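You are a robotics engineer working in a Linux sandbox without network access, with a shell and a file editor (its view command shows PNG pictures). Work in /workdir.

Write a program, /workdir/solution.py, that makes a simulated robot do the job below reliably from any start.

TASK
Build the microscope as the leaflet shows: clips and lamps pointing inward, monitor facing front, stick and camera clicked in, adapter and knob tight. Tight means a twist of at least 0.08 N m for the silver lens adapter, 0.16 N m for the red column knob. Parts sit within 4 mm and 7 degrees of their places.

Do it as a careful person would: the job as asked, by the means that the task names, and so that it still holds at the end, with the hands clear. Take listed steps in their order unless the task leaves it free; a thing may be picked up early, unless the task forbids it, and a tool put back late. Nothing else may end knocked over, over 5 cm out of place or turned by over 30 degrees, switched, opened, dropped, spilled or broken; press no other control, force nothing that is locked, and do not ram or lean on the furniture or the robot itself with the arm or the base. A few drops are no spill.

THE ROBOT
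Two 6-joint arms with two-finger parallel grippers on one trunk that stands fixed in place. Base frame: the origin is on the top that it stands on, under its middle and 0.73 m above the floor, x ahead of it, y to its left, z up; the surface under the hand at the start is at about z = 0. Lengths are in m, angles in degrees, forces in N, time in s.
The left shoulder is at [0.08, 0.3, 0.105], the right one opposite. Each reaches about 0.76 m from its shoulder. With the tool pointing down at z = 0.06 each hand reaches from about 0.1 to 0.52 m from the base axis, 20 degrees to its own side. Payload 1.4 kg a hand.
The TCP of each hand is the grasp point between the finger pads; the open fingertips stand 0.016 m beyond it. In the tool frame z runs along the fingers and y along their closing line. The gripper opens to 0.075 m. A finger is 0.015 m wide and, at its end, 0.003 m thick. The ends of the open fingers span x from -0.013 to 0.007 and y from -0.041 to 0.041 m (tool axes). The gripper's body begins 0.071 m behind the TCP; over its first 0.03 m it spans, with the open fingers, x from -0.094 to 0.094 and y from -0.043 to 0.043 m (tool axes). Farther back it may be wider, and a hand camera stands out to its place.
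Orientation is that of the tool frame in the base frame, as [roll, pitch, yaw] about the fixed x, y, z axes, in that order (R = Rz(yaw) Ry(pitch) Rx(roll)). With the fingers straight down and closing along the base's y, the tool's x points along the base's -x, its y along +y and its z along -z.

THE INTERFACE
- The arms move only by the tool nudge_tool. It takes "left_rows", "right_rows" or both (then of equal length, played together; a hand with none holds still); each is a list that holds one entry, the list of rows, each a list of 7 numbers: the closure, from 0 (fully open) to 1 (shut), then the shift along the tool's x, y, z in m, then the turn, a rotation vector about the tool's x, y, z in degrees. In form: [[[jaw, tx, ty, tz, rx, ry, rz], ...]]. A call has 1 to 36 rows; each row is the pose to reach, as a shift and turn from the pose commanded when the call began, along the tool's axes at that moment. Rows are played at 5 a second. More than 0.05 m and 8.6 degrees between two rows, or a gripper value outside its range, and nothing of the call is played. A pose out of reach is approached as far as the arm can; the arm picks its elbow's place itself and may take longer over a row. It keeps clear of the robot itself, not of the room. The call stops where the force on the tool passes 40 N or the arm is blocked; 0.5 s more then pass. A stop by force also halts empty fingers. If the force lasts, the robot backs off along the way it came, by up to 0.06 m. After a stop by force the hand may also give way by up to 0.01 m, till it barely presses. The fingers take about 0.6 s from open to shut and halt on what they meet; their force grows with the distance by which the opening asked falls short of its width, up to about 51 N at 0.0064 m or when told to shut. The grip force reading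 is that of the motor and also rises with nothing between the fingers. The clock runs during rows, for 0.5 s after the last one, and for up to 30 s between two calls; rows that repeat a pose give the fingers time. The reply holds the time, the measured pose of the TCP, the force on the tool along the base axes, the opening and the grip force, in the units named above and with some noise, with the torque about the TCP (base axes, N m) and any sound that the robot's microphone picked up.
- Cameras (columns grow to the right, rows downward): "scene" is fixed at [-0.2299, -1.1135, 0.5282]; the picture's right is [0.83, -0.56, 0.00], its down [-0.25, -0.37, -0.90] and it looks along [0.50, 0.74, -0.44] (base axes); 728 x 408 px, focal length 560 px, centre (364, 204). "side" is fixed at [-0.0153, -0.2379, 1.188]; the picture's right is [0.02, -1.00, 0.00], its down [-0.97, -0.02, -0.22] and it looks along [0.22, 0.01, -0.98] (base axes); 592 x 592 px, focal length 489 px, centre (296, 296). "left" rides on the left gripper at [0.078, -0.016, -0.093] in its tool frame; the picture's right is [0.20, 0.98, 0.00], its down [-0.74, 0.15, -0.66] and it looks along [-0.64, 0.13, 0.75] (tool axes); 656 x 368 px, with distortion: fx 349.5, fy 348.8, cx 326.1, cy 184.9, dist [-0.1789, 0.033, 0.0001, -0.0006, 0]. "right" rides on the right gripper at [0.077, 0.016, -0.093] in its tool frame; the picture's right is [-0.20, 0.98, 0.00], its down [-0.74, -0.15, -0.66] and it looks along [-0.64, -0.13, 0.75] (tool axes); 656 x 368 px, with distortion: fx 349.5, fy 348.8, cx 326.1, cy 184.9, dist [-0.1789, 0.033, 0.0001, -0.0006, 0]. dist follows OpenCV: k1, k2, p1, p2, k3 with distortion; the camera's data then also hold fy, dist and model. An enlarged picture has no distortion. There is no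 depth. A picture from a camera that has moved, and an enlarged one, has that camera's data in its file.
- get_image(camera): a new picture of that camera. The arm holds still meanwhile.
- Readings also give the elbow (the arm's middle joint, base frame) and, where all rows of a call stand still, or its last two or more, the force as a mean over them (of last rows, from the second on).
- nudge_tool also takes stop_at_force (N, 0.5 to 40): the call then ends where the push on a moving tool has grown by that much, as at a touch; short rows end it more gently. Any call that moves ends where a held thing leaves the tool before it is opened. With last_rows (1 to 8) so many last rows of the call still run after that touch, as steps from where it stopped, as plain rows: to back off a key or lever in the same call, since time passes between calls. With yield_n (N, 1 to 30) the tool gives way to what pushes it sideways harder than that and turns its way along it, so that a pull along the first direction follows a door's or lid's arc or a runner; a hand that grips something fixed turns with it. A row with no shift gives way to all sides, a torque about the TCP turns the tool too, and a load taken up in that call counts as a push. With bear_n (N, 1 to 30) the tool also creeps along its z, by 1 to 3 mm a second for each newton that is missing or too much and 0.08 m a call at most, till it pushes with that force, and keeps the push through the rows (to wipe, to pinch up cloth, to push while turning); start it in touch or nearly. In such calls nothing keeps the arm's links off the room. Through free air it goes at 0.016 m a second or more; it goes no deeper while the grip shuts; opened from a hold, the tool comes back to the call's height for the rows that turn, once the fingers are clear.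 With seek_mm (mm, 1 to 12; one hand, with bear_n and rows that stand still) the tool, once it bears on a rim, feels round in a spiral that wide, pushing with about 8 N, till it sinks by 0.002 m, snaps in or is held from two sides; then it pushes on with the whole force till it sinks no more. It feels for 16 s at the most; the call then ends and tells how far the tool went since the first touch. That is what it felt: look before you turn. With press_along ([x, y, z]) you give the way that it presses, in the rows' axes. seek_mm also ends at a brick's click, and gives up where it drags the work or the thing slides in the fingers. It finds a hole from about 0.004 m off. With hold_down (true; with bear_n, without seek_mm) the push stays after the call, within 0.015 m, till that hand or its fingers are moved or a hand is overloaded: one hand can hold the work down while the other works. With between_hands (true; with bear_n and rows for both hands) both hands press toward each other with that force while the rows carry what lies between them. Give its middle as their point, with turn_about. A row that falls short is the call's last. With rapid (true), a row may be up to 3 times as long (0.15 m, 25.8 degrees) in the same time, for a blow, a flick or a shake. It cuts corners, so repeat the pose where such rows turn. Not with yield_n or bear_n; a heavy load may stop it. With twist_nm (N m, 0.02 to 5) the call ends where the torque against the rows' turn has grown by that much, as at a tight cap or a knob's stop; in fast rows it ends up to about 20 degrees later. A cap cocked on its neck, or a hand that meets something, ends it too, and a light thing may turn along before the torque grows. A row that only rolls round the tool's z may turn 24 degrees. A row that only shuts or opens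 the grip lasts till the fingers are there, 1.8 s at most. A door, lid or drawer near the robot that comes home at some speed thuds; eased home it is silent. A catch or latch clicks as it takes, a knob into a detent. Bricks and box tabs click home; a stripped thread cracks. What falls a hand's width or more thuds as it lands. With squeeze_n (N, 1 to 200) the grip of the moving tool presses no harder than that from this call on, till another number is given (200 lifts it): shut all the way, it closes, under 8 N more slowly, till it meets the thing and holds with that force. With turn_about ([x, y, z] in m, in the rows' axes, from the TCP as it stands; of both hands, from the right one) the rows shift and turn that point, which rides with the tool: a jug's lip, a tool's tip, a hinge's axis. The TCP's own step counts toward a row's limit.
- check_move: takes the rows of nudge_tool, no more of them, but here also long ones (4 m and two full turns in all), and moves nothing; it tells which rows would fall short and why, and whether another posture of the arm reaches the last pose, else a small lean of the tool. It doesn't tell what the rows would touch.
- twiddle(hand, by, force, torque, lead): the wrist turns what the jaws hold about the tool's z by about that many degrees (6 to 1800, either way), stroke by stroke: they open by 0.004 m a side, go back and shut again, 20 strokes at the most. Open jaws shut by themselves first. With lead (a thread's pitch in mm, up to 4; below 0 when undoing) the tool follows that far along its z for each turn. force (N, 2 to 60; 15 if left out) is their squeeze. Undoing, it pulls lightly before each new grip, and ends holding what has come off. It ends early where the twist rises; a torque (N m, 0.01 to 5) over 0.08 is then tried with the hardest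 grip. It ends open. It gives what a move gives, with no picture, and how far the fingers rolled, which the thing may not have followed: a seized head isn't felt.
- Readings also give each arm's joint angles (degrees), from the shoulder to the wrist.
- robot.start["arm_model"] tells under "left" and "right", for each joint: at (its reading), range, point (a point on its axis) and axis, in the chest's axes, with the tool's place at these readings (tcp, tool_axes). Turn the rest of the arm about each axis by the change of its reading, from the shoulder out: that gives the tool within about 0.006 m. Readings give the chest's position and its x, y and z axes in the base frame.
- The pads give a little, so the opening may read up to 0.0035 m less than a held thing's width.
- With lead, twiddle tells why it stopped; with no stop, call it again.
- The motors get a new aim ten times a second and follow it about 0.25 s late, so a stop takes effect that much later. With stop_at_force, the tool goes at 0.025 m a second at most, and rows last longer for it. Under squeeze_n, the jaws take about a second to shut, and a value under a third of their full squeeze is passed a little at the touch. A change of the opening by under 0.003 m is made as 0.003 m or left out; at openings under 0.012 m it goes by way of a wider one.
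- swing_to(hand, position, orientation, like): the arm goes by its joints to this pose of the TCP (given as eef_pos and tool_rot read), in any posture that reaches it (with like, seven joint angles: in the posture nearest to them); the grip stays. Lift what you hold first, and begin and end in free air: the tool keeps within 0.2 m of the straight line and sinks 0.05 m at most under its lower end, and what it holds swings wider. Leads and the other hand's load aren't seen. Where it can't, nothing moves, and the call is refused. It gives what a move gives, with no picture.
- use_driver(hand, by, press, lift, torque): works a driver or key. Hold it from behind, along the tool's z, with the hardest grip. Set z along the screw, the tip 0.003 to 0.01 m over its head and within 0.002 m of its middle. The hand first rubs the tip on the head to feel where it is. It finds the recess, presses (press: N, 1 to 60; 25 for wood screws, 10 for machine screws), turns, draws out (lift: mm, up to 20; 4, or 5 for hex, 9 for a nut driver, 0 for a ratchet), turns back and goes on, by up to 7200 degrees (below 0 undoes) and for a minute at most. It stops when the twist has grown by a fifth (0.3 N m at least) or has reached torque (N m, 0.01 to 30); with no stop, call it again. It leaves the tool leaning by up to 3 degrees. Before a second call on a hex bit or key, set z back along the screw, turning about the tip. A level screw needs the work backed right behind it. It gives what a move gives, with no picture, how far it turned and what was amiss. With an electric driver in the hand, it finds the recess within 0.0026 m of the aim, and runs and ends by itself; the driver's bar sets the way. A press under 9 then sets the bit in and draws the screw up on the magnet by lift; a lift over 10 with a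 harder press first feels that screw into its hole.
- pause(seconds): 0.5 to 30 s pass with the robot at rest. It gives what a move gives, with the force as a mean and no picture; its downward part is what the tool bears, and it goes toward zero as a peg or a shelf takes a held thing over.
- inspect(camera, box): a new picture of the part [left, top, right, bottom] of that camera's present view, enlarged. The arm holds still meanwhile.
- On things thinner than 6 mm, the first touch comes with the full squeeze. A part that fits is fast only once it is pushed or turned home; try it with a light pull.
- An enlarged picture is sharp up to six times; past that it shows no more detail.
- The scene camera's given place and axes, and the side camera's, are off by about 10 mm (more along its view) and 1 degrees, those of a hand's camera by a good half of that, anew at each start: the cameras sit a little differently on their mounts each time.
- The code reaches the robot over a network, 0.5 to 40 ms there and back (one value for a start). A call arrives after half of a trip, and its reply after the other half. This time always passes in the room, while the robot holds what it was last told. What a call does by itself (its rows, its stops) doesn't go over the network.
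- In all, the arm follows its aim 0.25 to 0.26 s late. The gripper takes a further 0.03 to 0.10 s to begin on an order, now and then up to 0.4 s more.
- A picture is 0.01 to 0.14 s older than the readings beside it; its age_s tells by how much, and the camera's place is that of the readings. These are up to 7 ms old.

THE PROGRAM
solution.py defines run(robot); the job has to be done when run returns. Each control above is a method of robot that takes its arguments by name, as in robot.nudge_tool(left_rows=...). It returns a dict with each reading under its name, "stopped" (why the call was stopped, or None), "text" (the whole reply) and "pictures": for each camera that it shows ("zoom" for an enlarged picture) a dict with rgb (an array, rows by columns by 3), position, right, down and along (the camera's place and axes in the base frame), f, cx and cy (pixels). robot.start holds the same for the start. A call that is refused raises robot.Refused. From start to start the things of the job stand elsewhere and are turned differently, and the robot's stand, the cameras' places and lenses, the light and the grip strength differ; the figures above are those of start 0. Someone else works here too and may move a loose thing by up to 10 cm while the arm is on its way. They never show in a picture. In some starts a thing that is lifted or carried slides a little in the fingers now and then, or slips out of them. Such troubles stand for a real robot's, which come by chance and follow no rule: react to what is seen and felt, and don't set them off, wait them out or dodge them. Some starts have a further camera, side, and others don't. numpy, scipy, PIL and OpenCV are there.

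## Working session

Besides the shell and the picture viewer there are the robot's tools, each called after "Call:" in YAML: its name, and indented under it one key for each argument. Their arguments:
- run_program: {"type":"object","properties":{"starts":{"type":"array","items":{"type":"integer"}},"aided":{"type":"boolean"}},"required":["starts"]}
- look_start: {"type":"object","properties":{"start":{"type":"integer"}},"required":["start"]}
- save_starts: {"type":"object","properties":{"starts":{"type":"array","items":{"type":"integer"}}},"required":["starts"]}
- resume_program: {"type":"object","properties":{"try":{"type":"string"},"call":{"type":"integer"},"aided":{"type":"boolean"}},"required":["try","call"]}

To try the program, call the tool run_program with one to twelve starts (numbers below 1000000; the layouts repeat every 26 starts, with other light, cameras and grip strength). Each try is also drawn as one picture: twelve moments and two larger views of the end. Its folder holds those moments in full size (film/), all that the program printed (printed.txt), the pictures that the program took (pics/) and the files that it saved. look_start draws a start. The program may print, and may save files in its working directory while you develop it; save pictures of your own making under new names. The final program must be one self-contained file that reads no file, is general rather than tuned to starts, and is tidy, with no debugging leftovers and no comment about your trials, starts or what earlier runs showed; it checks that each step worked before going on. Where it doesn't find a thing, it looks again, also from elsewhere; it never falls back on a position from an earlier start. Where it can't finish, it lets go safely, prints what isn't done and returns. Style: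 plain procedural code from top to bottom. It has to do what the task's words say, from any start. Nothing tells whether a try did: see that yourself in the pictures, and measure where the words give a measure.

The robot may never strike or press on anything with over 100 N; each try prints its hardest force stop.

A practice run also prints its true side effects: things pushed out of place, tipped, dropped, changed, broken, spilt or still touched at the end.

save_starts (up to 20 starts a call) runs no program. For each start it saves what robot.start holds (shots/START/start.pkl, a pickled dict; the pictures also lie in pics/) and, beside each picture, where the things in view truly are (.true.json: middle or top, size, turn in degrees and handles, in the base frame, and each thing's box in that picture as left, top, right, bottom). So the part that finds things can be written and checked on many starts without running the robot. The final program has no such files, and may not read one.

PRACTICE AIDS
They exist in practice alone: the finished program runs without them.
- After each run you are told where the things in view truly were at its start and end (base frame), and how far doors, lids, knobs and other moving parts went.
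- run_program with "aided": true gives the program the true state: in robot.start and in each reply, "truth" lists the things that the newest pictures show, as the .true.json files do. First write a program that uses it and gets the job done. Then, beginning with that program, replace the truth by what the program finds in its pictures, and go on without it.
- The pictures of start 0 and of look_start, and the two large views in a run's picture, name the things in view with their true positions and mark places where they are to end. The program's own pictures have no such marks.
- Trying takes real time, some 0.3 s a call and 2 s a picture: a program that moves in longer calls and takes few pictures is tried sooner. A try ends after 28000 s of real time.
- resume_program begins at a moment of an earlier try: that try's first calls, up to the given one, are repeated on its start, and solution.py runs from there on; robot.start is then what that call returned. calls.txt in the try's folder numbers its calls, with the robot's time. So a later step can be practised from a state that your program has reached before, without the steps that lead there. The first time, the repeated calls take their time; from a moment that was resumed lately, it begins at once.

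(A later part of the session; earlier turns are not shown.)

Call:
resume_program:
  try: "021_start0"
  call: 546
  aided: true

```text
start 0: the program ran to its end; ended at 1128 s after 140 calls; force stops 0; side effects: ms knob is still touched; picture: runs/023_start0/film.png
truly, at the start (base frame, m): blue stage plate middle [0.241, -0.112, 0.005], turned -90.0 degrees; stage clip middle [0.267, -0.005, 0.007], turned -101.0 degrees; spot lamp middle [0.328, -0.021, 0.051], turned -1.0 degrees; stage clip middle [0.163, -0.121, 0.007], turned -60.0 degrees; spot lamp middle [0.327, -0.081, 0.051], turned -1.0 degrees; long column sleeve middle [0.4, -0.169, 0.039], turned -115.0 degrees; short column sleeve middle [0.404, -0.058, 0.023], turned -120.0 degrees; focus arm middle [0.263, -0.52, 0.014], turned -96.0 degrees; zoom lens middle [0.191, -0.606, 0.046], turned -68.0 degrees; grey monitor bracket middle [0.483, -0.525, 0.011], turned -105.0 degrees; small monitor middle [0.437, -0.751, 0.045], turned -110.0 degrees; red memory stick middle [0.315, -0.139, 0.031], turned -91.0 degrees; silver lens adapter middle [0.248, -0.691, 0.012], turned -97.0 degrees; blue camera middle [0.295, -0.603, 0.021], turned -63.0 degrees; red column knob middle [0.381, -0.621, 0.009], turned -113.0 degrees; white dock middle [0.36, 0.295, 0.026], turned -90.0 degrees
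truly, at the end (base frame, m): blue stage plate middle [0.241, -0.319, 0.025], turned 90.0 degrees; stage clip middle [0.241, -0.353, 0.037], turned 90.0 degrees; spot lamp middle [0.241, -0.389, 0.053], turned 90.0 degrees; stage clip middle [0.241, -0.286, 0.037], turned -86.0 degrees; spot lamp middle [0.241, -0.251, 0.053], turned -90.0 degrees; long column sleeve middle [0.334, -0.32, 0.059], turned -90.0 degrees; short column sleeve middle [0.334, -0.32, 0.15], turned -90.0 degrees; focus arm middle [0.284, -0.32, 0.111], turned -90.0 degrees; zoom lens middle [0.24, -0.32, 0.112], turned 36.0 degrees; grey monitor bracket middle [0.333, -0.384, 0.18], turned -90.0 degrees; small monitor middle [0.437, -0.751, 0.045], turned -110.0 degrees; red memory stick middle [0.318, -0.258, 0.033], turned -90.0 degrees; silver lens adapter middle [0.239, -0.32, 0.164], turned 23.0 degrees; blue camera middle [0.238, -0.32, 0.189], turned 11.0 degrees; red column knob middle [0.334, -0.32, 0.205], turned -10.0 degrees; microscope base middle [0.266, -0.32, 0.101], turned -90.0 degrees
567 camera after 0.75 [ 0.1  0.2  0.7  0.4  0.3 -0. ] err=[ 0.8 -0.9 -0.3] tilt=[-1.8 -0. ] yaw=0.0
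600 short sleeve after 0.72 [ 0.6 -0.7 -0.   0.   0.1 -0.2] err=[ 0.   0.2 -1. ] tilt=[0. 0.] yaw=0.0
656 bracket after 0.41 [-1.9  1.6  2.8 -0.3  0.2 -0.2] err=[ 1.  -0.4  3. ] tilt=[0. 0.] yaw=0.0
real s 337 in calls 328 cpu 10 MB 217
```

```bash
cd /workdir/runs/023_start0; cut -c1-170 log.txt | sed 's/  */ /g' | head -120
```

```text
===== camera
[546] saved held10
 [549] r camera 0.81 d=[ 0.3 -0.4 -0. -0. 0. -0. ] err=[1.1 0.1 1. ] tilt=[-1.5 0.4] yaw=0.0
 [549] r camera 0.81 d=[ 0.3 -0.4 -0. -0. 0. -0. ] err=[1.1 0.1 1. ] tilt=[-1.5 0.4] yaw=0.0
 [550] r adapter 0.70 d=[ 0.6 -0.8 0.6 -0.1 -0. 0.1] err=[0.9 0.8 1. ] tilt=[-1.8 -0.1] yaw=0.0
 [556] r camera 0.82 d=[ 0.5 0.1 0. -0. 0.1 0. ] err=[ 1.4 -0.6 1.6] tilt=[-2. -0.1] yaw=0.0
 [556] r camera 0.82 d=[ 0.5 0.1 0. -0. 0.1 0. ] err=[ 1.4 -0.6 1.6] tilt=[-2. -0.1] yaw=0.0
 [557] r adapter 0.71 d=[-0.4 -0.4 0.7 -0.1 0. -0. ] err=[ 0.8 -0.2 1.2] tilt=[-1.9 0. ] yaw=0.0
 [559] wiped [-0.7 1.4 5.1 0.5 0.9 -0.8] [-1.5, -0.8, -3.7] q [ -2. -36. 25. -19. 6. 13.]
 [560] engage True [-2. 1.1 -7. 0.5 2.2 -0.8]
 [561] press 10 r tool [ 232.81 -317.12 191.72] q [ -1. -35. 26. -18. 6. 13.] F [1.2, -0.9, 6.6] M [0.05, -0.15, -0.02] open 40.7 t 951.6
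 [562] press 14 r tool [ 232.34 -316.62 188.89] q [ -1. -35. 26. -18. 6. 13.] F [-0.8, -3.5, 10.4] M [0.01, -0.25, 0.07] open 40.7 t 952.9
 [563] heard: snap
 [563] press 18 r tool [ 231.85 -316.11 187.9 ] q [ -1. -34. 26. -18. 6. 13.] F [-1.0, -2.5, 15.2] M [0.06, -0.48, 0.1] open 40.7 t 954.2
 [567] r camera 0.75 d=[ 0.6 -0.3 1.3 0.3 0.3 -0. ] err=[ 1.2 -0.4 1. ] tilt=[-1.4 0.2] yaw=0.0
 [568] r adapter 0.96 d=[ 0.2 -0.8 0.6 -0. 0. 0. ] err=[ 1. -0.5 1. ] tilt=[-1.8 0. ] yaw=0.0
567 camera after 0.75 [ 0.1 0.2 0.7 0.4 0.3 -0. ] err=[ 0.8 -0.9 -0.3] tilt=[-1.8 -0. ] yaw=0.0
[568] saved done10
===== short sleeve
 plan short sleeve 0.14 r+24
 [571] r short sleeve 0.82 d=[ 1.7 -0.1 -2.7 -0.4 -0. -0.2] err=[ 1.7 -0.5 -3.7] tilt=[0.2 0.4] yaw=0.1
 [573] r short sleeve 0.75 d=[ 1.4 -1.6 0.1 -0. -0.1 0.1] err=[ 2.1 -2.5 -3.6] tilt=[0.1 0.5] yaw=0.2
 [579] r short sleeve 0.79 d=[0.1 0.4 1.2 0.2 0.6 0. ] err=[ 2.6 -2.8 -2.8] tilt=[0.5 0.1] yaw=0.2
 [579] r short sleeve 0.79 d=[0.1 0.4 1.2 0.2 0.6 0. ] err=[ 2.6 -2.8 -2.8] tilt=[0.5 0.1] yaw=0.2
 [579] close_on r tool [396.16 -53.92 38.53] q [ 40. 31. -4. -34. 23. 68.] F [-0.6, -0.6, -0.2] M [-0.04, 0.01, 0.01] open 29.2 t 972.5
 [581] r short sleeve 0.75 d=[-0.2 0.5 0.2 0.1 0. -0. ] err=[ 2. -2.7 -2.8] tilt=[1.6 0.8] yaw=0.2
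 [581] r short sleeve 0.75 d=[-0.2 0.5 0.2 0.1 0. -0. ] err=[ 2. -2.7 -2.7] tilt=[1.6 0.8] yaw=0.2
[581] saved held11
 [583] r short sleeve 0.74 d=[ 0.5 0.2 -0. 0.1 -0.1 -0. ] err=[ 2.2 1.2 -0.9] tilt=[-0.2 -0.1] yaw=0.4
 [583] r short sleeve 0.74 d=[ 0.5 0.2 -0.1 0.1 -0.1 -0. ] err=[ 2.2 1.2 -0.9] tilt=[-0.2 -0.1] yaw=0.4
 [584] r base 0.45 d=[-0.1 0.3 -0.1 0. 0. -0. ] 
 [590] r short sleeve 0.79 d=[-0.4 0.1 0.3 0.2 0.1 0. ] err=[ 1.9 0.3 -0.2] tilt=[ 0. -0.2] yaw=-0.1
 [590] r short sleeve 0.79 d=[-0.4 0.1 0.3 0.2 0.1 0. ] err=[ 1.9 0.3 -0.2] tilt=[ 0. -0.2] yaw=-0.1
 [591] r base 0.52 d=[ 0.1 0.6 0. 0. -0. 0. ] 
 [593] wiped [ 1. -1.4 56.1 0.2 0.6 -0.7] [4.0, 0.2, 2.7] q [ -4. -10. 2. -16. -1. -3.]
 [594] engage True [ 0.7 -0.2 -10.5 0.3 1.6 -0.9]
 [595] to -1.5 [ 1. 0.2 1.3 0.2 1. -0.8] [1.5, -0.7, 3.3]
 [600] r short sleeve 0.72 d=[ 0.8 -0.7 -0.2 0.1 0. -0.2] err=[ 0.9 -0.6 -1.2] tilt=[ 0.1 -0.1] yaw=-0.2
 [601] r base 0.45 d=[ 0.3 0.1 -0.2 0. -0. -0. ] 
600 short sleeve after 0.72 [ 0.6 -0.7 -0. 0. 0.1 -0.2] err=[ 0. 0.2 -1. ] tilt=[0. 0.] yaw=0.0
[601] saved done11
===== bracket
 plan bracket 0.62 r+18>l+84
 [604] r bracket 0.56 d=[ 1.1 0.5 -0.2 -0.3 0. -0.5] err=[-0.5 0.8 -1.4] tilt=[ 0.3 -0.4] yaw=-0.3
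 [606] r bracket 0.51 d=[ 1.3 -0.7 -1.4 -0.4 0.2 0.1] err=[-1.5 -0.3 -2.8] tilt=[ 0.6 -0.7] yaw=-0.3
 [615] r bracket 0.44 d=[ 1.6 0.9 -1.6 -0. -1.2 -0.2] err=[-3.6 -2.5 -5.5] tilt=[1.4 0.1] yaw=0.6
 [615] r bracket 0.44 d=[ 1.7 0.8 -1.8 -0. -1.3 -0.2] err=[-3.8 -2.6 -5.7] tilt=[1.5 0.1] yaw=0.6
 [615] close_on r tool [ 470.89 -555.67 13.5 ] q [-30. 52. -36. -20. 17. 74.] F [-4.5, 3.5, -0.1] M [-0.03, -0.03, -0.04] open 23.3 t 1017.9
 [617] r bracket 0.36 d=[ 1.4 0.4 -2.2 0. -0.7 -0.2] err=[-4.6 -3.3 -6.9] tilt=[2.7 0.1] yaw=0.7
 [617] r bracket 0.36 d=[ 1.5 0.4 -2.4 0. -0.7 -0.2] err=[-4.6 -3.4 -7.1] tilt=[2.7 0.1] yaw=0.7
 [619] r bracket 0.45 d=[ 0.2 0.3 -0.2 0. 0. -0.3] err=[ 6. 6.4 12. ] tilt=[-13.3 -34.5] yaw=-0.4
 [619] r bracket 0.45 d=[ 0.2 0.3 -0.3 0. -0. -0.2] err=[ 6.1 6.4 12. ] tilt=[-13.3 -34.5] yaw=-0.4
 [622] l bracket 0.53 d=[-0.9 2.7 4.6 0.7 0.6 -0.4] err=[ 5.8 5.7 17.4] tilt=[-13.2 -35.2] yaw=-0.4
 [624] l bracket 0.58 d=[ 1.2 1.3 -0.8 -0.3 0.8 0. ] err=[ 7.7 6.2 18.4] tilt=[-12.4 -35.5] yaw=0.1
 [633] l bracket 0.56 d=[-0.2 0.2 -0.8 0. 0.1 -0. ] err=[ 7.4 6.4 17.9] tilt=[-12.2 -35.3] yaw=0.1
 [633] l bracket 0.57 d=[-0.6 0.2 -1.1 0. -0. -0. ] err=[ 7.2 6.9 17.7] tilt=[-12.3 -35.3] yaw=-0.0
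 [633] close_on l tool [329.94 -42.25 219.08] q [-66. -4. 27. -91. -33. 27.] F [0.8, -1.4, 0.2] M [-0.03, -0.01, 0.04] open 35.3 t 1046.7
 [636] l bracket 0.60 d=[-0.4 0.2 -0.3 0.1 -0.1 -0.1] err=[ 7.2 6.9 18.5] tilt=[-12.3 -35.4] yaw=0.0
 [636] l bracket 0.60 d=[-0.5 0.2 -0.3 0.1 -0.1 -0.1] err=[ 7.1 7. 18.5] tilt=[-12.3 -35.4] yaw=-0.0
[637] saved held12
 [639] l bracket 0.58 d=[-0.1 -0.2 0.1 0. -0.6 -0.1] err=[-0.7 -2.8 1.4] tilt=[-0.1 0.6] yaw=-0.7
 [639] l bracket 0.52 d=[-2.3 -0.1 -1.8 0. -4. -0.1] err=[-0.6 -0.6 -0.5] tilt=[-0.1 4. ] yaw=-0.7
 [640] l base 0.58 d=[-0.6 -0.1 -0.3 0. -0. -0. ] 
 [646] l bracket 0.54 d=[-0.2 -0.4 -0.1 -0. 0.4 0. ] err=[-1.4 -2.3 2.3] tilt=[ 0.2 -0.4] yaw=-0.2
 [646] l bracket 0.48 d=[-1.8 0.4 -1. 0.1 -6.6 -0. ] err=[-0.6 -0.8 1.4] tilt=[0.1 6.6] yaw=-0.2
 [647] l base 0.00 d=[-2.9 -0.7 0.3 -0.1 0.1 0.1] 
 [649] wiped [ 0.7 -0. 1.9 1.5 0.5 -0. ] [-3.1, 3.1, 0.1] q [ -59. 47. -27. -101. 31. 3.]
 [650] engage True [ -0.6 -0.1 -16.7 2.1 0.7 -0.3]
 [651] to -1.5 [-0.2 -1.4 2. 1.3 0.4 -0.3] [-0.4, 1.7, 1.5]
 [656] l bracket 0.41 d=[-1.9 1.6 2.8 -0.3 0.2 -0.2] err=[2.6 1.5 5.8] tilt=[ 0.3 -0.2] yaw=-0.2
 [657] l base 0.29 d=[-0. 0.1 0.3 -0. -0. -0. ] 
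656 bracket after 0.41 [-1.9 1.6 2.8 -0.3 0.2 -0.2] err=[ 1. -0.4 3. ] tilt=[0. 0.] yaw=0.0
[657] saved done12
 plan knob 0.04 r+30
 [662] r knob 0.55 d=[-0.5 1. -2. 0.2 0.2 -0. ] err=[-2. 0.2 -2.1] tilt=[ 0.1 -0.2] yaw=0.0
 [664] r knob 0.56 d=[-0.6 -1. -0.8 -0. 0.2 0. ] err=[-2.6 -0.8 -2.9] tilt=[ 0.4 -0.2] yaw=0.0
 [669] r knob 0.56 d=[ 0.2 1.1 1.2 0.1 0. -0. ] err=[-1.9 -0.3 -2.6] tilt=[ 0.5 -0.2] yaw=0.0
 [669] r knob 0.56 d=[0.2 1.1 1.2 0.1 0. 0. ] err=[-1.9 -0.3 -2.5] tilt=[ 0.5 -0.2] yaw=0.0
 [669] close_on r tool [ 378.96 -617.21 14.74] q [-40. 31. 2. -53. 23. 46.] F [0.3, 0.2, 0.5] M [-0.04, -0.01, 0.0] open 30.7 t 1107.4
 [671] r knob 0.66 d=[ 0.5 0.2 0. -0.1 0.1 -0. ] err=[-1.8 -0.2 -2. ] tilt=[ 1.2 -0.8] yaw=0.0
 [671] r knob 0.66 d=[ 0.5 0.2 0. -0.1 0.1 -0. ] err=[-1.8 -0.2 -2. ] tilt=[ 1.2 -0.8] yaw=0.0
[671] saved held13
 [673] r knob 0.64 d=[ 0.2 -0.9 -0. 0. 0.1 -0. ] err=[ 0.7 -0.9 -0. ] tilt=[-0.3 0.7] yaw=0.0
 [673] r knob 0.64 d=[ 0.2 -1. -0. 0. 0.1 -0. ] err=[ 0.7 -0.9 -0. ] tilt=[-0.3 0.7] yaw=0.0
 [674] r base 0.55 d=[ 0.5 0. 0.4 0. -0. -0. ] 
 [681] r knob 0.66 d=[ 0.2 0.3 -0.1 -0. 0.1 -0. ] err=[ 0.6 -0.2 0.4] tilt=[-0.1 -0.1] yaw=0.0
 [681] r knob 0.66 d=[ 0.2 0.3 -0.1 -0. 0.1 -0. ] err=[ 0.6 -0.2 0.5] tilt=[-0.1 -0.1] yaw=0.0
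 [682] r base 0.51 d=[ 0.2 0.3 0.2 0. -0. 0. ] 
 [684] wiped [-0.6 0.2 9.8 0.2 0.5 -0.8] [0.3, -0.8, -1.5] q [ -7. -13. 8. -22. -11. -19.]
 [685] engage True [-0.2 0.3 -5.7 0.2 0.9 -1. ]
[-0.2 0.3 7.3 0.2 0.9 -1. ] knob [ 334. -320. 205.] yaw -10.0 tilt 0
[686] saved engaged13
real s 337 in calls 328 cpu 10 MB 217
```

```bash
cd /workdir; ls; ls src dev runs; wc -l src/*.py; cat solution.py
```

```text
dev
pics
runs
shots
solution.py
src
start0
tmp
dev:
__pycache__
bases.pkl
build.sh
c1.py
c2.py
c3.py
c4.py
dbg.py
fake.py
g1.py
g2.py
g3.py
g4.py
k.py
kin0.py
lay.py
lay2.py
m1.py
micro.py
models0.py
mont.py
o1.py
o2.py
o3.py
o4.py
o5.py
o6.py
o7.py
o8.py
p1.py
p2.py
p3.py
q1.py
r1.py
r2.py
r3.py
r4.py
s1.py
s2.py
s3.py
sample.py
sub.py
t1.py
t2.py
t3.py
t4.py
t5.py
v.py

runs:
003_start5
004_start5
005_start5
006_start5
007_start1
007_start2
007_start20
007_start21
008_start18
008_start21
009_start15
010_start15
010_start3
011_start0
011_start18
012_start0
012_start20
013_start0
014_start0
014_start3
015_start0
016_start0
017_start0
017_start1
017_start3
018_start0
019_start0
020_start0
021_start0
022_start0
023_start0

src:
10_head.py
20_shapes.py
30_kit.py
40_arm.py
50_move.py
60_sight.py
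70_look.py
80_plan.py
90_hands.py
95_build.py
   75 src/10_head.py
   90 src/20_shapes.py
  142 src/30_kit.py
  162 src/40_arm.py
  150 src/50_move.py
  166 src/60_sight.py
  339 src/70_look.py
  143 src/80_plan.py
  252 src/90_hands.py
   27 src/95_build.py
 1546 total
import sys; sys.path.insert(0,'/workdir/dev')
from dbg import *
def run(robot):
    hook(); tolog(); job=load(robot,'/workdir/runs/021_start0/held10.pkl')
    try:
        trace_in()
        steps(job,10,13)
        step=LEAFLET[13]; arm=m.fetch(job,step); save(job,'held13')
        parent=job.places[step.parent]; seat=step.seat@best_turn(arm,parent@step.seat,step.depth,step.stroke)
        travel(arm,joints_for(arm,raised(parent@seat,step.depth+5*MM)@inv(arm.load.pose)))
        goal=job.goal=line_up(arm,step.parent,seat,step.depth+3*MM); m.engage(arm,step,goal,0); print(rel(arm,goal),tru(job,'knob')); save(job,'engaged13')
    except Exception: traceback.print_exc(file=OUT)
    finish(job)
```

```bash
cd /workdir; cat src/10_head.py src/20_shapes.py src/30_kit.py
```

```text
"""Builds the microscope kit as its leaflet shows.

Edge models of the parts are fitted to the hand cameras' pictures. Views of the base calibrate both
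arms. Each part then gets a grasp that suits both its place on the table and its seat, is lined up
over the seat by sight, and is put home by feel.

Poses are 4 x 4 matrices in the robot's base frame (metres); the kit's own measures are in mm.
"""
from functools import lru_cache
from itertools import permutations, product
from types import SimpleNamespace

import cv2
import numpy as np
from scipy.optimize import least_squares
from scipy.spatial import ConvexHull
from scipy.spatial.distance import cdist
from scipy.spatial.transform import Rotation

MM = 0.001
DEG = np.pi / 180
UP = np.array([0.0, 0.0, 1.0])


class Trouble(Exception):
    """A step did not work."""


# ---------------------------------------------------------------------------------------------------
# Poses
# ---------------------------------------------------------------------------------------------------

def pose(shift=(0, 0, 0), turn=(0, 0, 0)):
    """Pose(s) from a shift and a rotation vector."""
    shift, turn = np.broadcast_arrays(np.asarray(shift, float), np.asarray(turn, float))
    T = np.zeros(shift.shape[:-1] + (4, 4))
    T[..., :3, :3] = Rotation.from_rotvec(turn.reshape(-1, 3).copy()).as_matrix().reshape(T[..., :3, :3].shape)
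    T[..., :3, 3] = shift
    T[..., 3, 3] = 1
    return T


def at(x=0, y=0, z=0, yaw=0):
    """Upright pose from mm and degrees."""
    return pose(MM * np.array([x, y, z]), yaw * DEG * UP)


def from_vector(x):
    return pose(x[..., :3], x[..., 3:])


def to_vector(T):
    turn = Rotation.from_matrix(T[..., :3, :3].reshape(-1, 3, 3)).as_rotvec()
    return np.concatenate([T[..., :3, 3], turn.reshape(T[..., :3, 3].shape)], -1)


def inv(T):
    return np.linalg.inv(T)


def apply(T, points):
    return np.asarray(points) @ np.swapaxes(T[..., :3, :3], -1, -2) + T[..., None, :3, 3]


def raised(T, height):
    return pose(np.multiply.outer(height, UP)) @ T


def spread(shift, turn, frame=np.eye(4)):
    """Covariance of a pose from deviations (mm, degrees) along and about the axes of a frame given in it."""
    R, p = frame[:3, :3], frame[:3, 3]
    A = np.block([[R, np.cross(p, R.T).T], [np.zeros((3, 3)), R]])
    return A @ np.diag(np.r_[np.ones(3) * shift * MM, np.ones(3) * turn * DEG] ** 2) @ A.T


# ---------------------------------------------------------------------------------------------------
# Shapes: convex solids with the edges that show in a picture (t: top, b: bottom, s: sides)
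# ---------------------------------------------------------------------------------------------------

def solid(corners, lines=(), rings=(), flanks=(), colour=None, bounds=None):
    return SimpleNamespace(corners=corners, lines=list(lines), rings=list(rings), flanks=list(flanks),
                           colour=colour, bounds=bounds, holes=[])


def block(x0, x1, y0, y1, z0, z1, colour=None, edges="tbs", frame=np.eye(4)):
    outline = ((x0, y0), (x1, y0), (x1, y1), (x0, y1))
    c = apply(frame, MM * np.array([(x, y, z) for z in (z0, z1) for x, y in outline]))
    pairs = {"b": [(i, (i + 1) % 4) for i in range(4)], "t": [(4 + i, 4 + (i + 1) % 4) for i in range(4)],
             "s": [(i, i + 4) for i in range(4)]}
    middle = frame @ at((x0 + x1) / 2, (y0 + y1) / 2, (z0 + z1) / 2)
    half = MM * np.abs([x1 - x0, y1 - y0, z1 - z0]) / 2
    return solid(c, [(c[i], c[j]) for e in edges for i, j in pairs[e]], colour=colour, bounds=(inv(middle), half))


def drum(radius, z0, z1, colour=None, edges="tbs", frame=np.eye(4), top=None):
    ends = MM * np.array([(radius, z0), (top or radius, z1)])
    angles = np.arange(16) * np.pi / 8
    c = apply(frame, [(r * np.cos(a), r * np.sin(a), z) for r, z in ends for a in angles])
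    rings = [(frame @ pose(z * UP), r) for e, (r, z) in zip("bt", ends) if e in edges]
    half = np.array([ends[:, 0].max(), MM * abs(z1 - z0) / 2])
    return solid(c, (), rings, [(frame, ends)] if "s" in edges else [], colour, (inv(frame @ at(z=(z0 + z1) / 2)), half))


def rounded(x, y, height, radius, colour):
    """A block with rounded edges, which show only in its outline."""
    body = block(-x, x, -y, y, 0, height, colour)
    core = block(radius - x, x - radius, radius - y, y - radius, radius, height - radius)
    ways = np.array([way for way in product((0, 1), repeat=3) if any(way)])
    ways = MM * radius * ways / np.linalg.norm(ways, axis=1, keepdims=True)
    body.corners = np.vstack([c + ways * np.sign(c - core.corners.mean(0)) for c in core.corners])
    body.lines = []
    for a, b in core.lines:
        frame = pose(a, Rotation.align_vectors([b - a], [UP])[0].as_rotvec())
        body.flanks += drum(radius, 0, np.linalg.norm(b - a) / MM, edges="s", frame=frame).flanks
    return body


def cut(body, *holes):
    body.holes = list(holes)
    return body


def faces(corners):
    planes = ConvexHull(corners).equations
    return planes[np.unique(planes.round(5), axis=0, return_index=True)[1]]


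def shape(*solids, lines=(), step=1.5 * MM):
    """Joins solids, and samples their edges and their coloured insides."""
    every = [b for s in solids for b in [s] + s.holes]
    points, ways = [np.zeros((0, 3))], [np.zeros((0, 3))]
    for a, b in [line for s in every for line in s.lines] + [MM * np.array(line) for line in lines]:
        n = int(np.clip(np.linalg.norm(b - a) / step, 3, 50))
        points.append(np.linspace(a, b, n + 2)[1:-1])
        ways.append(np.tile((b - a) / np.linalg.norm(b - a), (n, 1)))
    for frame, radius in [ring for s in every for ring in s.rings]:
        a = np.linspace(0, 2 * np.pi, max(20, int(2 * np.pi * radius / step)), endpoint=False)
        points.append(apply(frame, radius * np.c_[np.cos(a), np.sin(a), 0 * a]))
        ways.append(np.c_[-np.sin(a), np.cos(a), 0 * a] @ frame[:3, :3].T)
    for s in every:
        s.planes = faces(s.corners)
    corners = np.vstack([s.corners for s in solids])
    coloured, inside, colours = [s for s in solids if s.colour], [np.zeros((0, 3))], []
    areas = np.array([ConvexHull(s.corners).area for s in coloured])
    for s, area in zip(coloured, areas):
        cloud = np.random.default_rng(0).uniform(s.corners.min(0), s.corners.max(0), (600, 3))
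        within = [(cloud @ b.planes[:, :3].T + b.planes[:, 3]).max(1) < 0 for b in [s] + s.holes]
        inside.append(cloud[within[0] & ~np.any(within[1:], 0)][:int(60 * area / areas.sum())])
        colours += [s.colour] * len(inside[-1])
    return SimpleNamespace(solids=solids, points=np.vstack(points), ways=np.vstack(ways), corners=corners, step=step,
                           flanks=[f for s in solids for f in s.flanks], inside=np.vstack(inside), colours=np.array(colours),
                           visible=bool(colours))


def distances(points, solids):
    """Signed distance of points from solids whose holes count as filled."""
    nearest = np.full(len(points), np.inf)
    for s in solids:
        frame, half = s.bounds
        p = np.abs(apply(frame, points))
        q = (p if len(half) == 3 else np.c_[np.hypot(p[:, 0], p[:, 1]), p[:, 2]]) - half
        nearest = np.minimum(nearest, np.linalg.norm(np.maximum(q, 0), axis=1) + np.minimum(q.max(1), 0))
    return nearest


# ---------------------------------------------------------------------------------------------------
# The kit. The base's frame lies under its middle, with x toward the column and y to the left.
# ---------------------------------------------------------------------------------------------------

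DECK = 20.0                                                       # top of the base
COLUMN_X, COLUMN_TOP, STUD_TOP = 68.6, 188.0, 201.0
STAGE_X, PIN_Y, PIN_TOP, SOCKET_Y = -25.0, 45.0, 40.0, 80.0
SLOT_X, SLOT_Y = 52.0, 62.0
ACROSS = pose(turn=(-90 * DEG, 0, 0))                             # lays a drum along y
LAMP_HEAD = pose((22 * MM, 0, 68 * MM), (0, 2.24, 0))


def collar(half, height, colour):
    return cut(block(-half, half, -half, half, 0, height, colour), block(-11.4, 11.4, -11.4, 11.4, 0, height, edges="t"))


SHAPES = {
    "base": shape(
        cut(block(-94.8, 94.8, -100, 100, 4, DECK, "pale"),
            *[block(-6.2, 6.2, -6.2, 6.2, 8, DECK, edges="t", frame=at(STAGE_X, y)) for y in (SOCKET_Y, -SOCKET_Y)],
            block(-6.4, 6.4, -2.5, 2.5, 10, DECK, edges="t", frame=at(SLOT_X, SLOT_Y))),
        block(-10.9, 10.9, -10.9, 10.9, DECK, COLUMN_TOP, edges="ts", frame=at(COLUMN_X)),
        drum(3.8, COLUMN_TOP, STUD_TOP, edges="ts", frame=at(COLUMN_X)),
        *[drum(2.4, DECK, PIN_TOP, edges="ts", frame=at(STAGE_X, y)) for y in (PIN_Y, -PIN_Y)]),
    "plate": shape(cut(block(-55, 55, -27.9, 27.9, 0, 10, "blue"),
                       *[drum(2.9, 0, 10, edges="t", frame=at(x)) for x in (PIN_Y, -PIN_Y)])),
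    "clip": shape(cut(drum(7.5, 0, 14, "dark"), drum(2.85, 0, 14, edges="t")), block(6, 30, -4, 4, 0, 1.2, "any", "t"),
                  step=1 * MM),
    "holder": shape(block(-21, 21, -85.4, 85.4, 0, 18, "wood")),
    "stick": shape(rounded(9, 4.5, 36, 2, "red"), block(-5.7, 5.7, -2.2, 2.2, -10, 0, edges="bs"), step=1 * MM),
    "lamp": shape(rounded(11, 11, 24, 1.9, "dark"), block(-5.8, 5.8, -5.8, 5.8, -12, 0, edges="bs"),
                  drum(3.1, 24, 64, edges="s"), block(-3, 18, -3, 3, 66, 78, edges=""),
                  drum(8.5, -1.5, 7, "dark", "ts", LAMP_HEAD), drum(4, -7, -1.5, edges="", frame=LAMP_HEAD, top=8.5)),
    "long sleeve": shape(collar(15, 78, "dark")),
    "short sleeve": shape(collar(15, 46, "dark")),
    "focus arm": shape(
        collar(18.8, 28, "pale"), block(-73, -18.8, -12.9, 12.9, 0.5, 27.5, "pale", ""),
        cut(drum(25, 0, 28, "pale", frame=at(-93)), drum(18.3, 0, 28, edges="t", frame=at(-93))),
        *[drum(11.8, 12.9 * side, 24 * side, "dark", "ts", at(-42.7, 0, 14) @ ACROSS) for side in (1, -1)],
        lines=[[(-71, y, z), (-18.8, y, z)] for y in (12.9, -12.9) for z in (0.5, 27.5)]),
    "lens": shape(drum(18, 0, 56.5, "dark", "bs"), drum(18, 9.5, 12.5, edges="tb"), drum(23, 56.5, 62.5),
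                  drum(20, 62.5, 84, "dark", "bs"), drum(20, 84, 85.6, edges="t", top=19),
                  drum(12.1, 86, 91.7, "grey", top=12)),
    "adapter": shape(drum(17.8, 0, 15.25, "grey"), drum(11.5, 15.25, 22.5, "pale", "s"),
                     drum(11.5, 22.5, 24, edges="t", top=10)),
    "camera": shape(drum(21, 0, 36, "dark"), drum(21, 36, 39, edges="s"), drum(21, 39, 41, edges="t", top=19)),
    "bracket": shape(
        collar(18, 16, "grey"), block(18, 39.3, -10.4, 10.4, 0, 12.25, "grey", ""),
        cut(block(39.3, 147, -11.9, 11.9, 0, 21.7, "grey"), block(42.4, 144, -7.45, 7.45, 5, 21.7, edges="t")),
        lines=[[(18, y, z), (39.3, y, z)] for y in (10.4, -10.4) for z in (0, 12.25)]),
    "knob": shape(drum(13, 0, 4.4, edges="b"), drum(15.7, 4.4, 14.3, "red"), drum(15.7, 14.3, 18, "red", "t", top=13.9),
                  step=1 * MM),
    "stand": shape(block(-21.8, 21.8, -56, 56, 0, 18, "wood")),
    "monitor": shape(rounded(7, 50, 80, 2, "any"), lines=[[(-7.2, -46, z), (-7.2, 46, z)] for z in (21.2, 77.2)]
                     + [[(-7.2, y, 21.2), (-7.2, y, 77.2)] for y in (46, -46)]),
    # The leaflet, the wall and the neighbouring kits, in the base's frame.
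    "surroundings": shape(block(0, 150, -60, 420, 0, 310, edges="", frame=pose((0.175, 0, 0), (0, 33 * DEG, 0))),
                          block(400, 600, -900, 900, 0, 900, edges=""), block(-120, 400, 420, 1100, 0, 110, edges=""),
                          block(175, 400, 420, 1100, 0, 260, edges=""), block(-250, 400, -1100, -600, 0, 100, edges=""),
                          block(175, 400, -1100, -600, 0, 260, edges="")),
    # Room to keep out of while the loose parts, or even the base, have not been found.
    "loose parts": shape(block(-250, 400, -650, 550, 0, 100, edges="")),
    "anything": shape(block(120, 900, -900, 900, 0, 220, edges=""), block(540, 900, -900, 900, 0, 300, edges=""),
                      block(640, 900, -900, 900, 0, 900, edges="")),
    # The table, the robot's mast and the feet of its arms.
    "fixtures": shape(block(-900, 900, -1200, 1200, -100, 0, edges=""), drum(55, 0, 70, edges=""),
                      block(-200, 30, -35, 35, 0, 900, edges=""),
                      *[b for y in (300, -300) for b in (drum(74, 0, 145, edges="", frame=at(60, y)),
                                                         block(22, 98, y - 102, y + 102, 0, 8, edges=""))]),
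}


# What stands in the wooden holders, and where.
CONTENTS = {"holder": {"stick": at(0, -60, 18), "first lamp": at(0, 0, 18), "second lamp": at(0, 60, 18)},
            "stand": {"monitor": at(z=5)}}
# The things that lie loose on the table, the plainest first.
LOOSE = ["holder", "stand", "plate", "knob", "focus arm", "bracket", "camera", "lens", "long sleeve", "short sleeve",
         "adapter", "first clip", "second clip"]


def part(turn, *pinches):
    """The turn after which a part looks the same (0 if round), and its pinches: cost, width, points, closing directions."""
    return SimpleNamespace(turn=turn, pinches=pinches)


PARTS = {
    "holder": part(180),
    "stand": part(180),
    "plate": part(180, (0, 55.8, [(0, 0, 5)], [90])),
    "clip": part(360, (0, 15, [(0, 0, 8)], [90, 270]), (0.05, 15, [(0, 0, 8)], [30, 60, 120, 150, 210, 240, 300, 330])),
    "stick": part(180, (0, 8.8, [(0, 0, 20)], [90]), (0.1, 17.8, [(0, 0, 20)], [0])),
    "lamp": part(360, (0, 21.6, [(0, 0, 14)], [90, 270]), (0.05, 21.6, [(0, 0, 14)], [0, 180]),
                 (1.5, 17, [(22, 0, 68)], [90, 270])),
    "long sleeve": part(90, (0, 30, [(0, 0, 56)], [90]), (0.05, 30, [(0, 0, 68), (7, 0, 68)], [90])),
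    "short sleeve": part(90, (0, 30, [(0, 0, 24)], [90]), (0.05, 30, [(0, 0, 37), (7, 0, 37), (-7, 0, 37)], [90])),
    "focus arm": part(360, (0, 37.6, [(-4, 0, 15)], [90, 270]), (0.1, 37.6, [(-10, 0, 19)], [90, 270]),
                      (0.3, 48, [(-42.7, 0, 14)], [90, 270])),
    "lens": part(0, (0, 40, [(0, 0, 78)], [0])),
    "adapter": part(0, (0, 35.6, [(0, 0, 8)], [0])),
    "camera": part(0, (0, 42, [(0, 0, 18), (0, 0, 30)], [0])),
    "bracket": part(360, (0, 36, [(4, 0, 8)], [90, 270]), (0.05, 36, [(-8, 0, 8)], [90, 270]),
                    (0.25, 23.8, [(50, 0, 12)], [90, 270]), (0.4, 23.8, [(75, 0, 12), (100, 0, 12)], [90, 270])),
    "knob": part(0, (0, 31.4, [(0, 0, 10)], [0])),
    "monitor": part(360, (0, 14, [(0, 0, 66)], [0, 180]),
                    (0.1, 14, [(0, y, z) for y in (42, -42) for z in (30, 50, 72)], [0, 180]),
                    (0.3, 14, [(0, 47, 55), (0, 47, 70)], [0])),
}

def step(kind, parent, seat, depth, free=3.5, sag=0, clicks=False, thread=None):
    """A part, the thing that takes it, its seat on that thing, how far it comes down into the seat, the least that it
    drops in freely (mm), and how it tips when let go. A thread is its turn in degrees, the twist asked and the push used."""
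    return SimpleNamespace(kind=kind, parent=parent, seat=seat, depth=depth * MM, free=free * MM, clicks=clicks, thread=thread,
                           stroke=45 if thread else 0, sag=pose(turn=(0, sag * DEG, 0)))


LEAFLET = [
    step("plate", "base", at(STAGE_X, 0, DECK, 90), 20),
    step("clip", "base", at(STAGE_X, PIN_Y, 30, -90), 10),
    step("clip", "base", at(STAGE_X, -PIN_Y, 30, 90), 10),
    step("stick", "base", at(SLOT_X, SLOT_Y, DECK), 10, free=1.8, clicks=True),
    step("lamp", "base", at(STAGE_X, SOCKET_Y, DECK, -90), 12),
    step("lamp", "base", at(STAGE_X, -SOCKET_Y, DECK, 90), 12),
    step("long sleeve", "base", at(COLUMN_X, 0, DECK), 168),
    step("focus arm", "base", at(COLUMN_X, 0, 98.4), 90, sag=-1.8),
    step("lens", "focus arm", at(-93, 0, -29), 56.5),
    step("adapter", "lens", at(0, 0, 86), 6, free=1.5, thread=(1050, 0.08, 16)),
    step("camera", "adapter", at(0, 0, 15.25), 9, clicks=True),
    step("short sleeve", "base", at(COLUMN_X, 0, 126), 62),
    step("bracket", "base", at(COLUMN_X, 0, 172, -90), 16),
    step("knob", "base", at(COLUMN_X, 0, COLUMN_TOP), 13, thread=(1050, 0.16, 4)),
    step("monitor", "bracket", at(93.2, 0, 5, 90), 17),
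]


def kind_of(name):
    return name.removeprefix("first ").removeprefix("second ")


def shape_of(name):
    return SHAPES[kind_of(name)]
```

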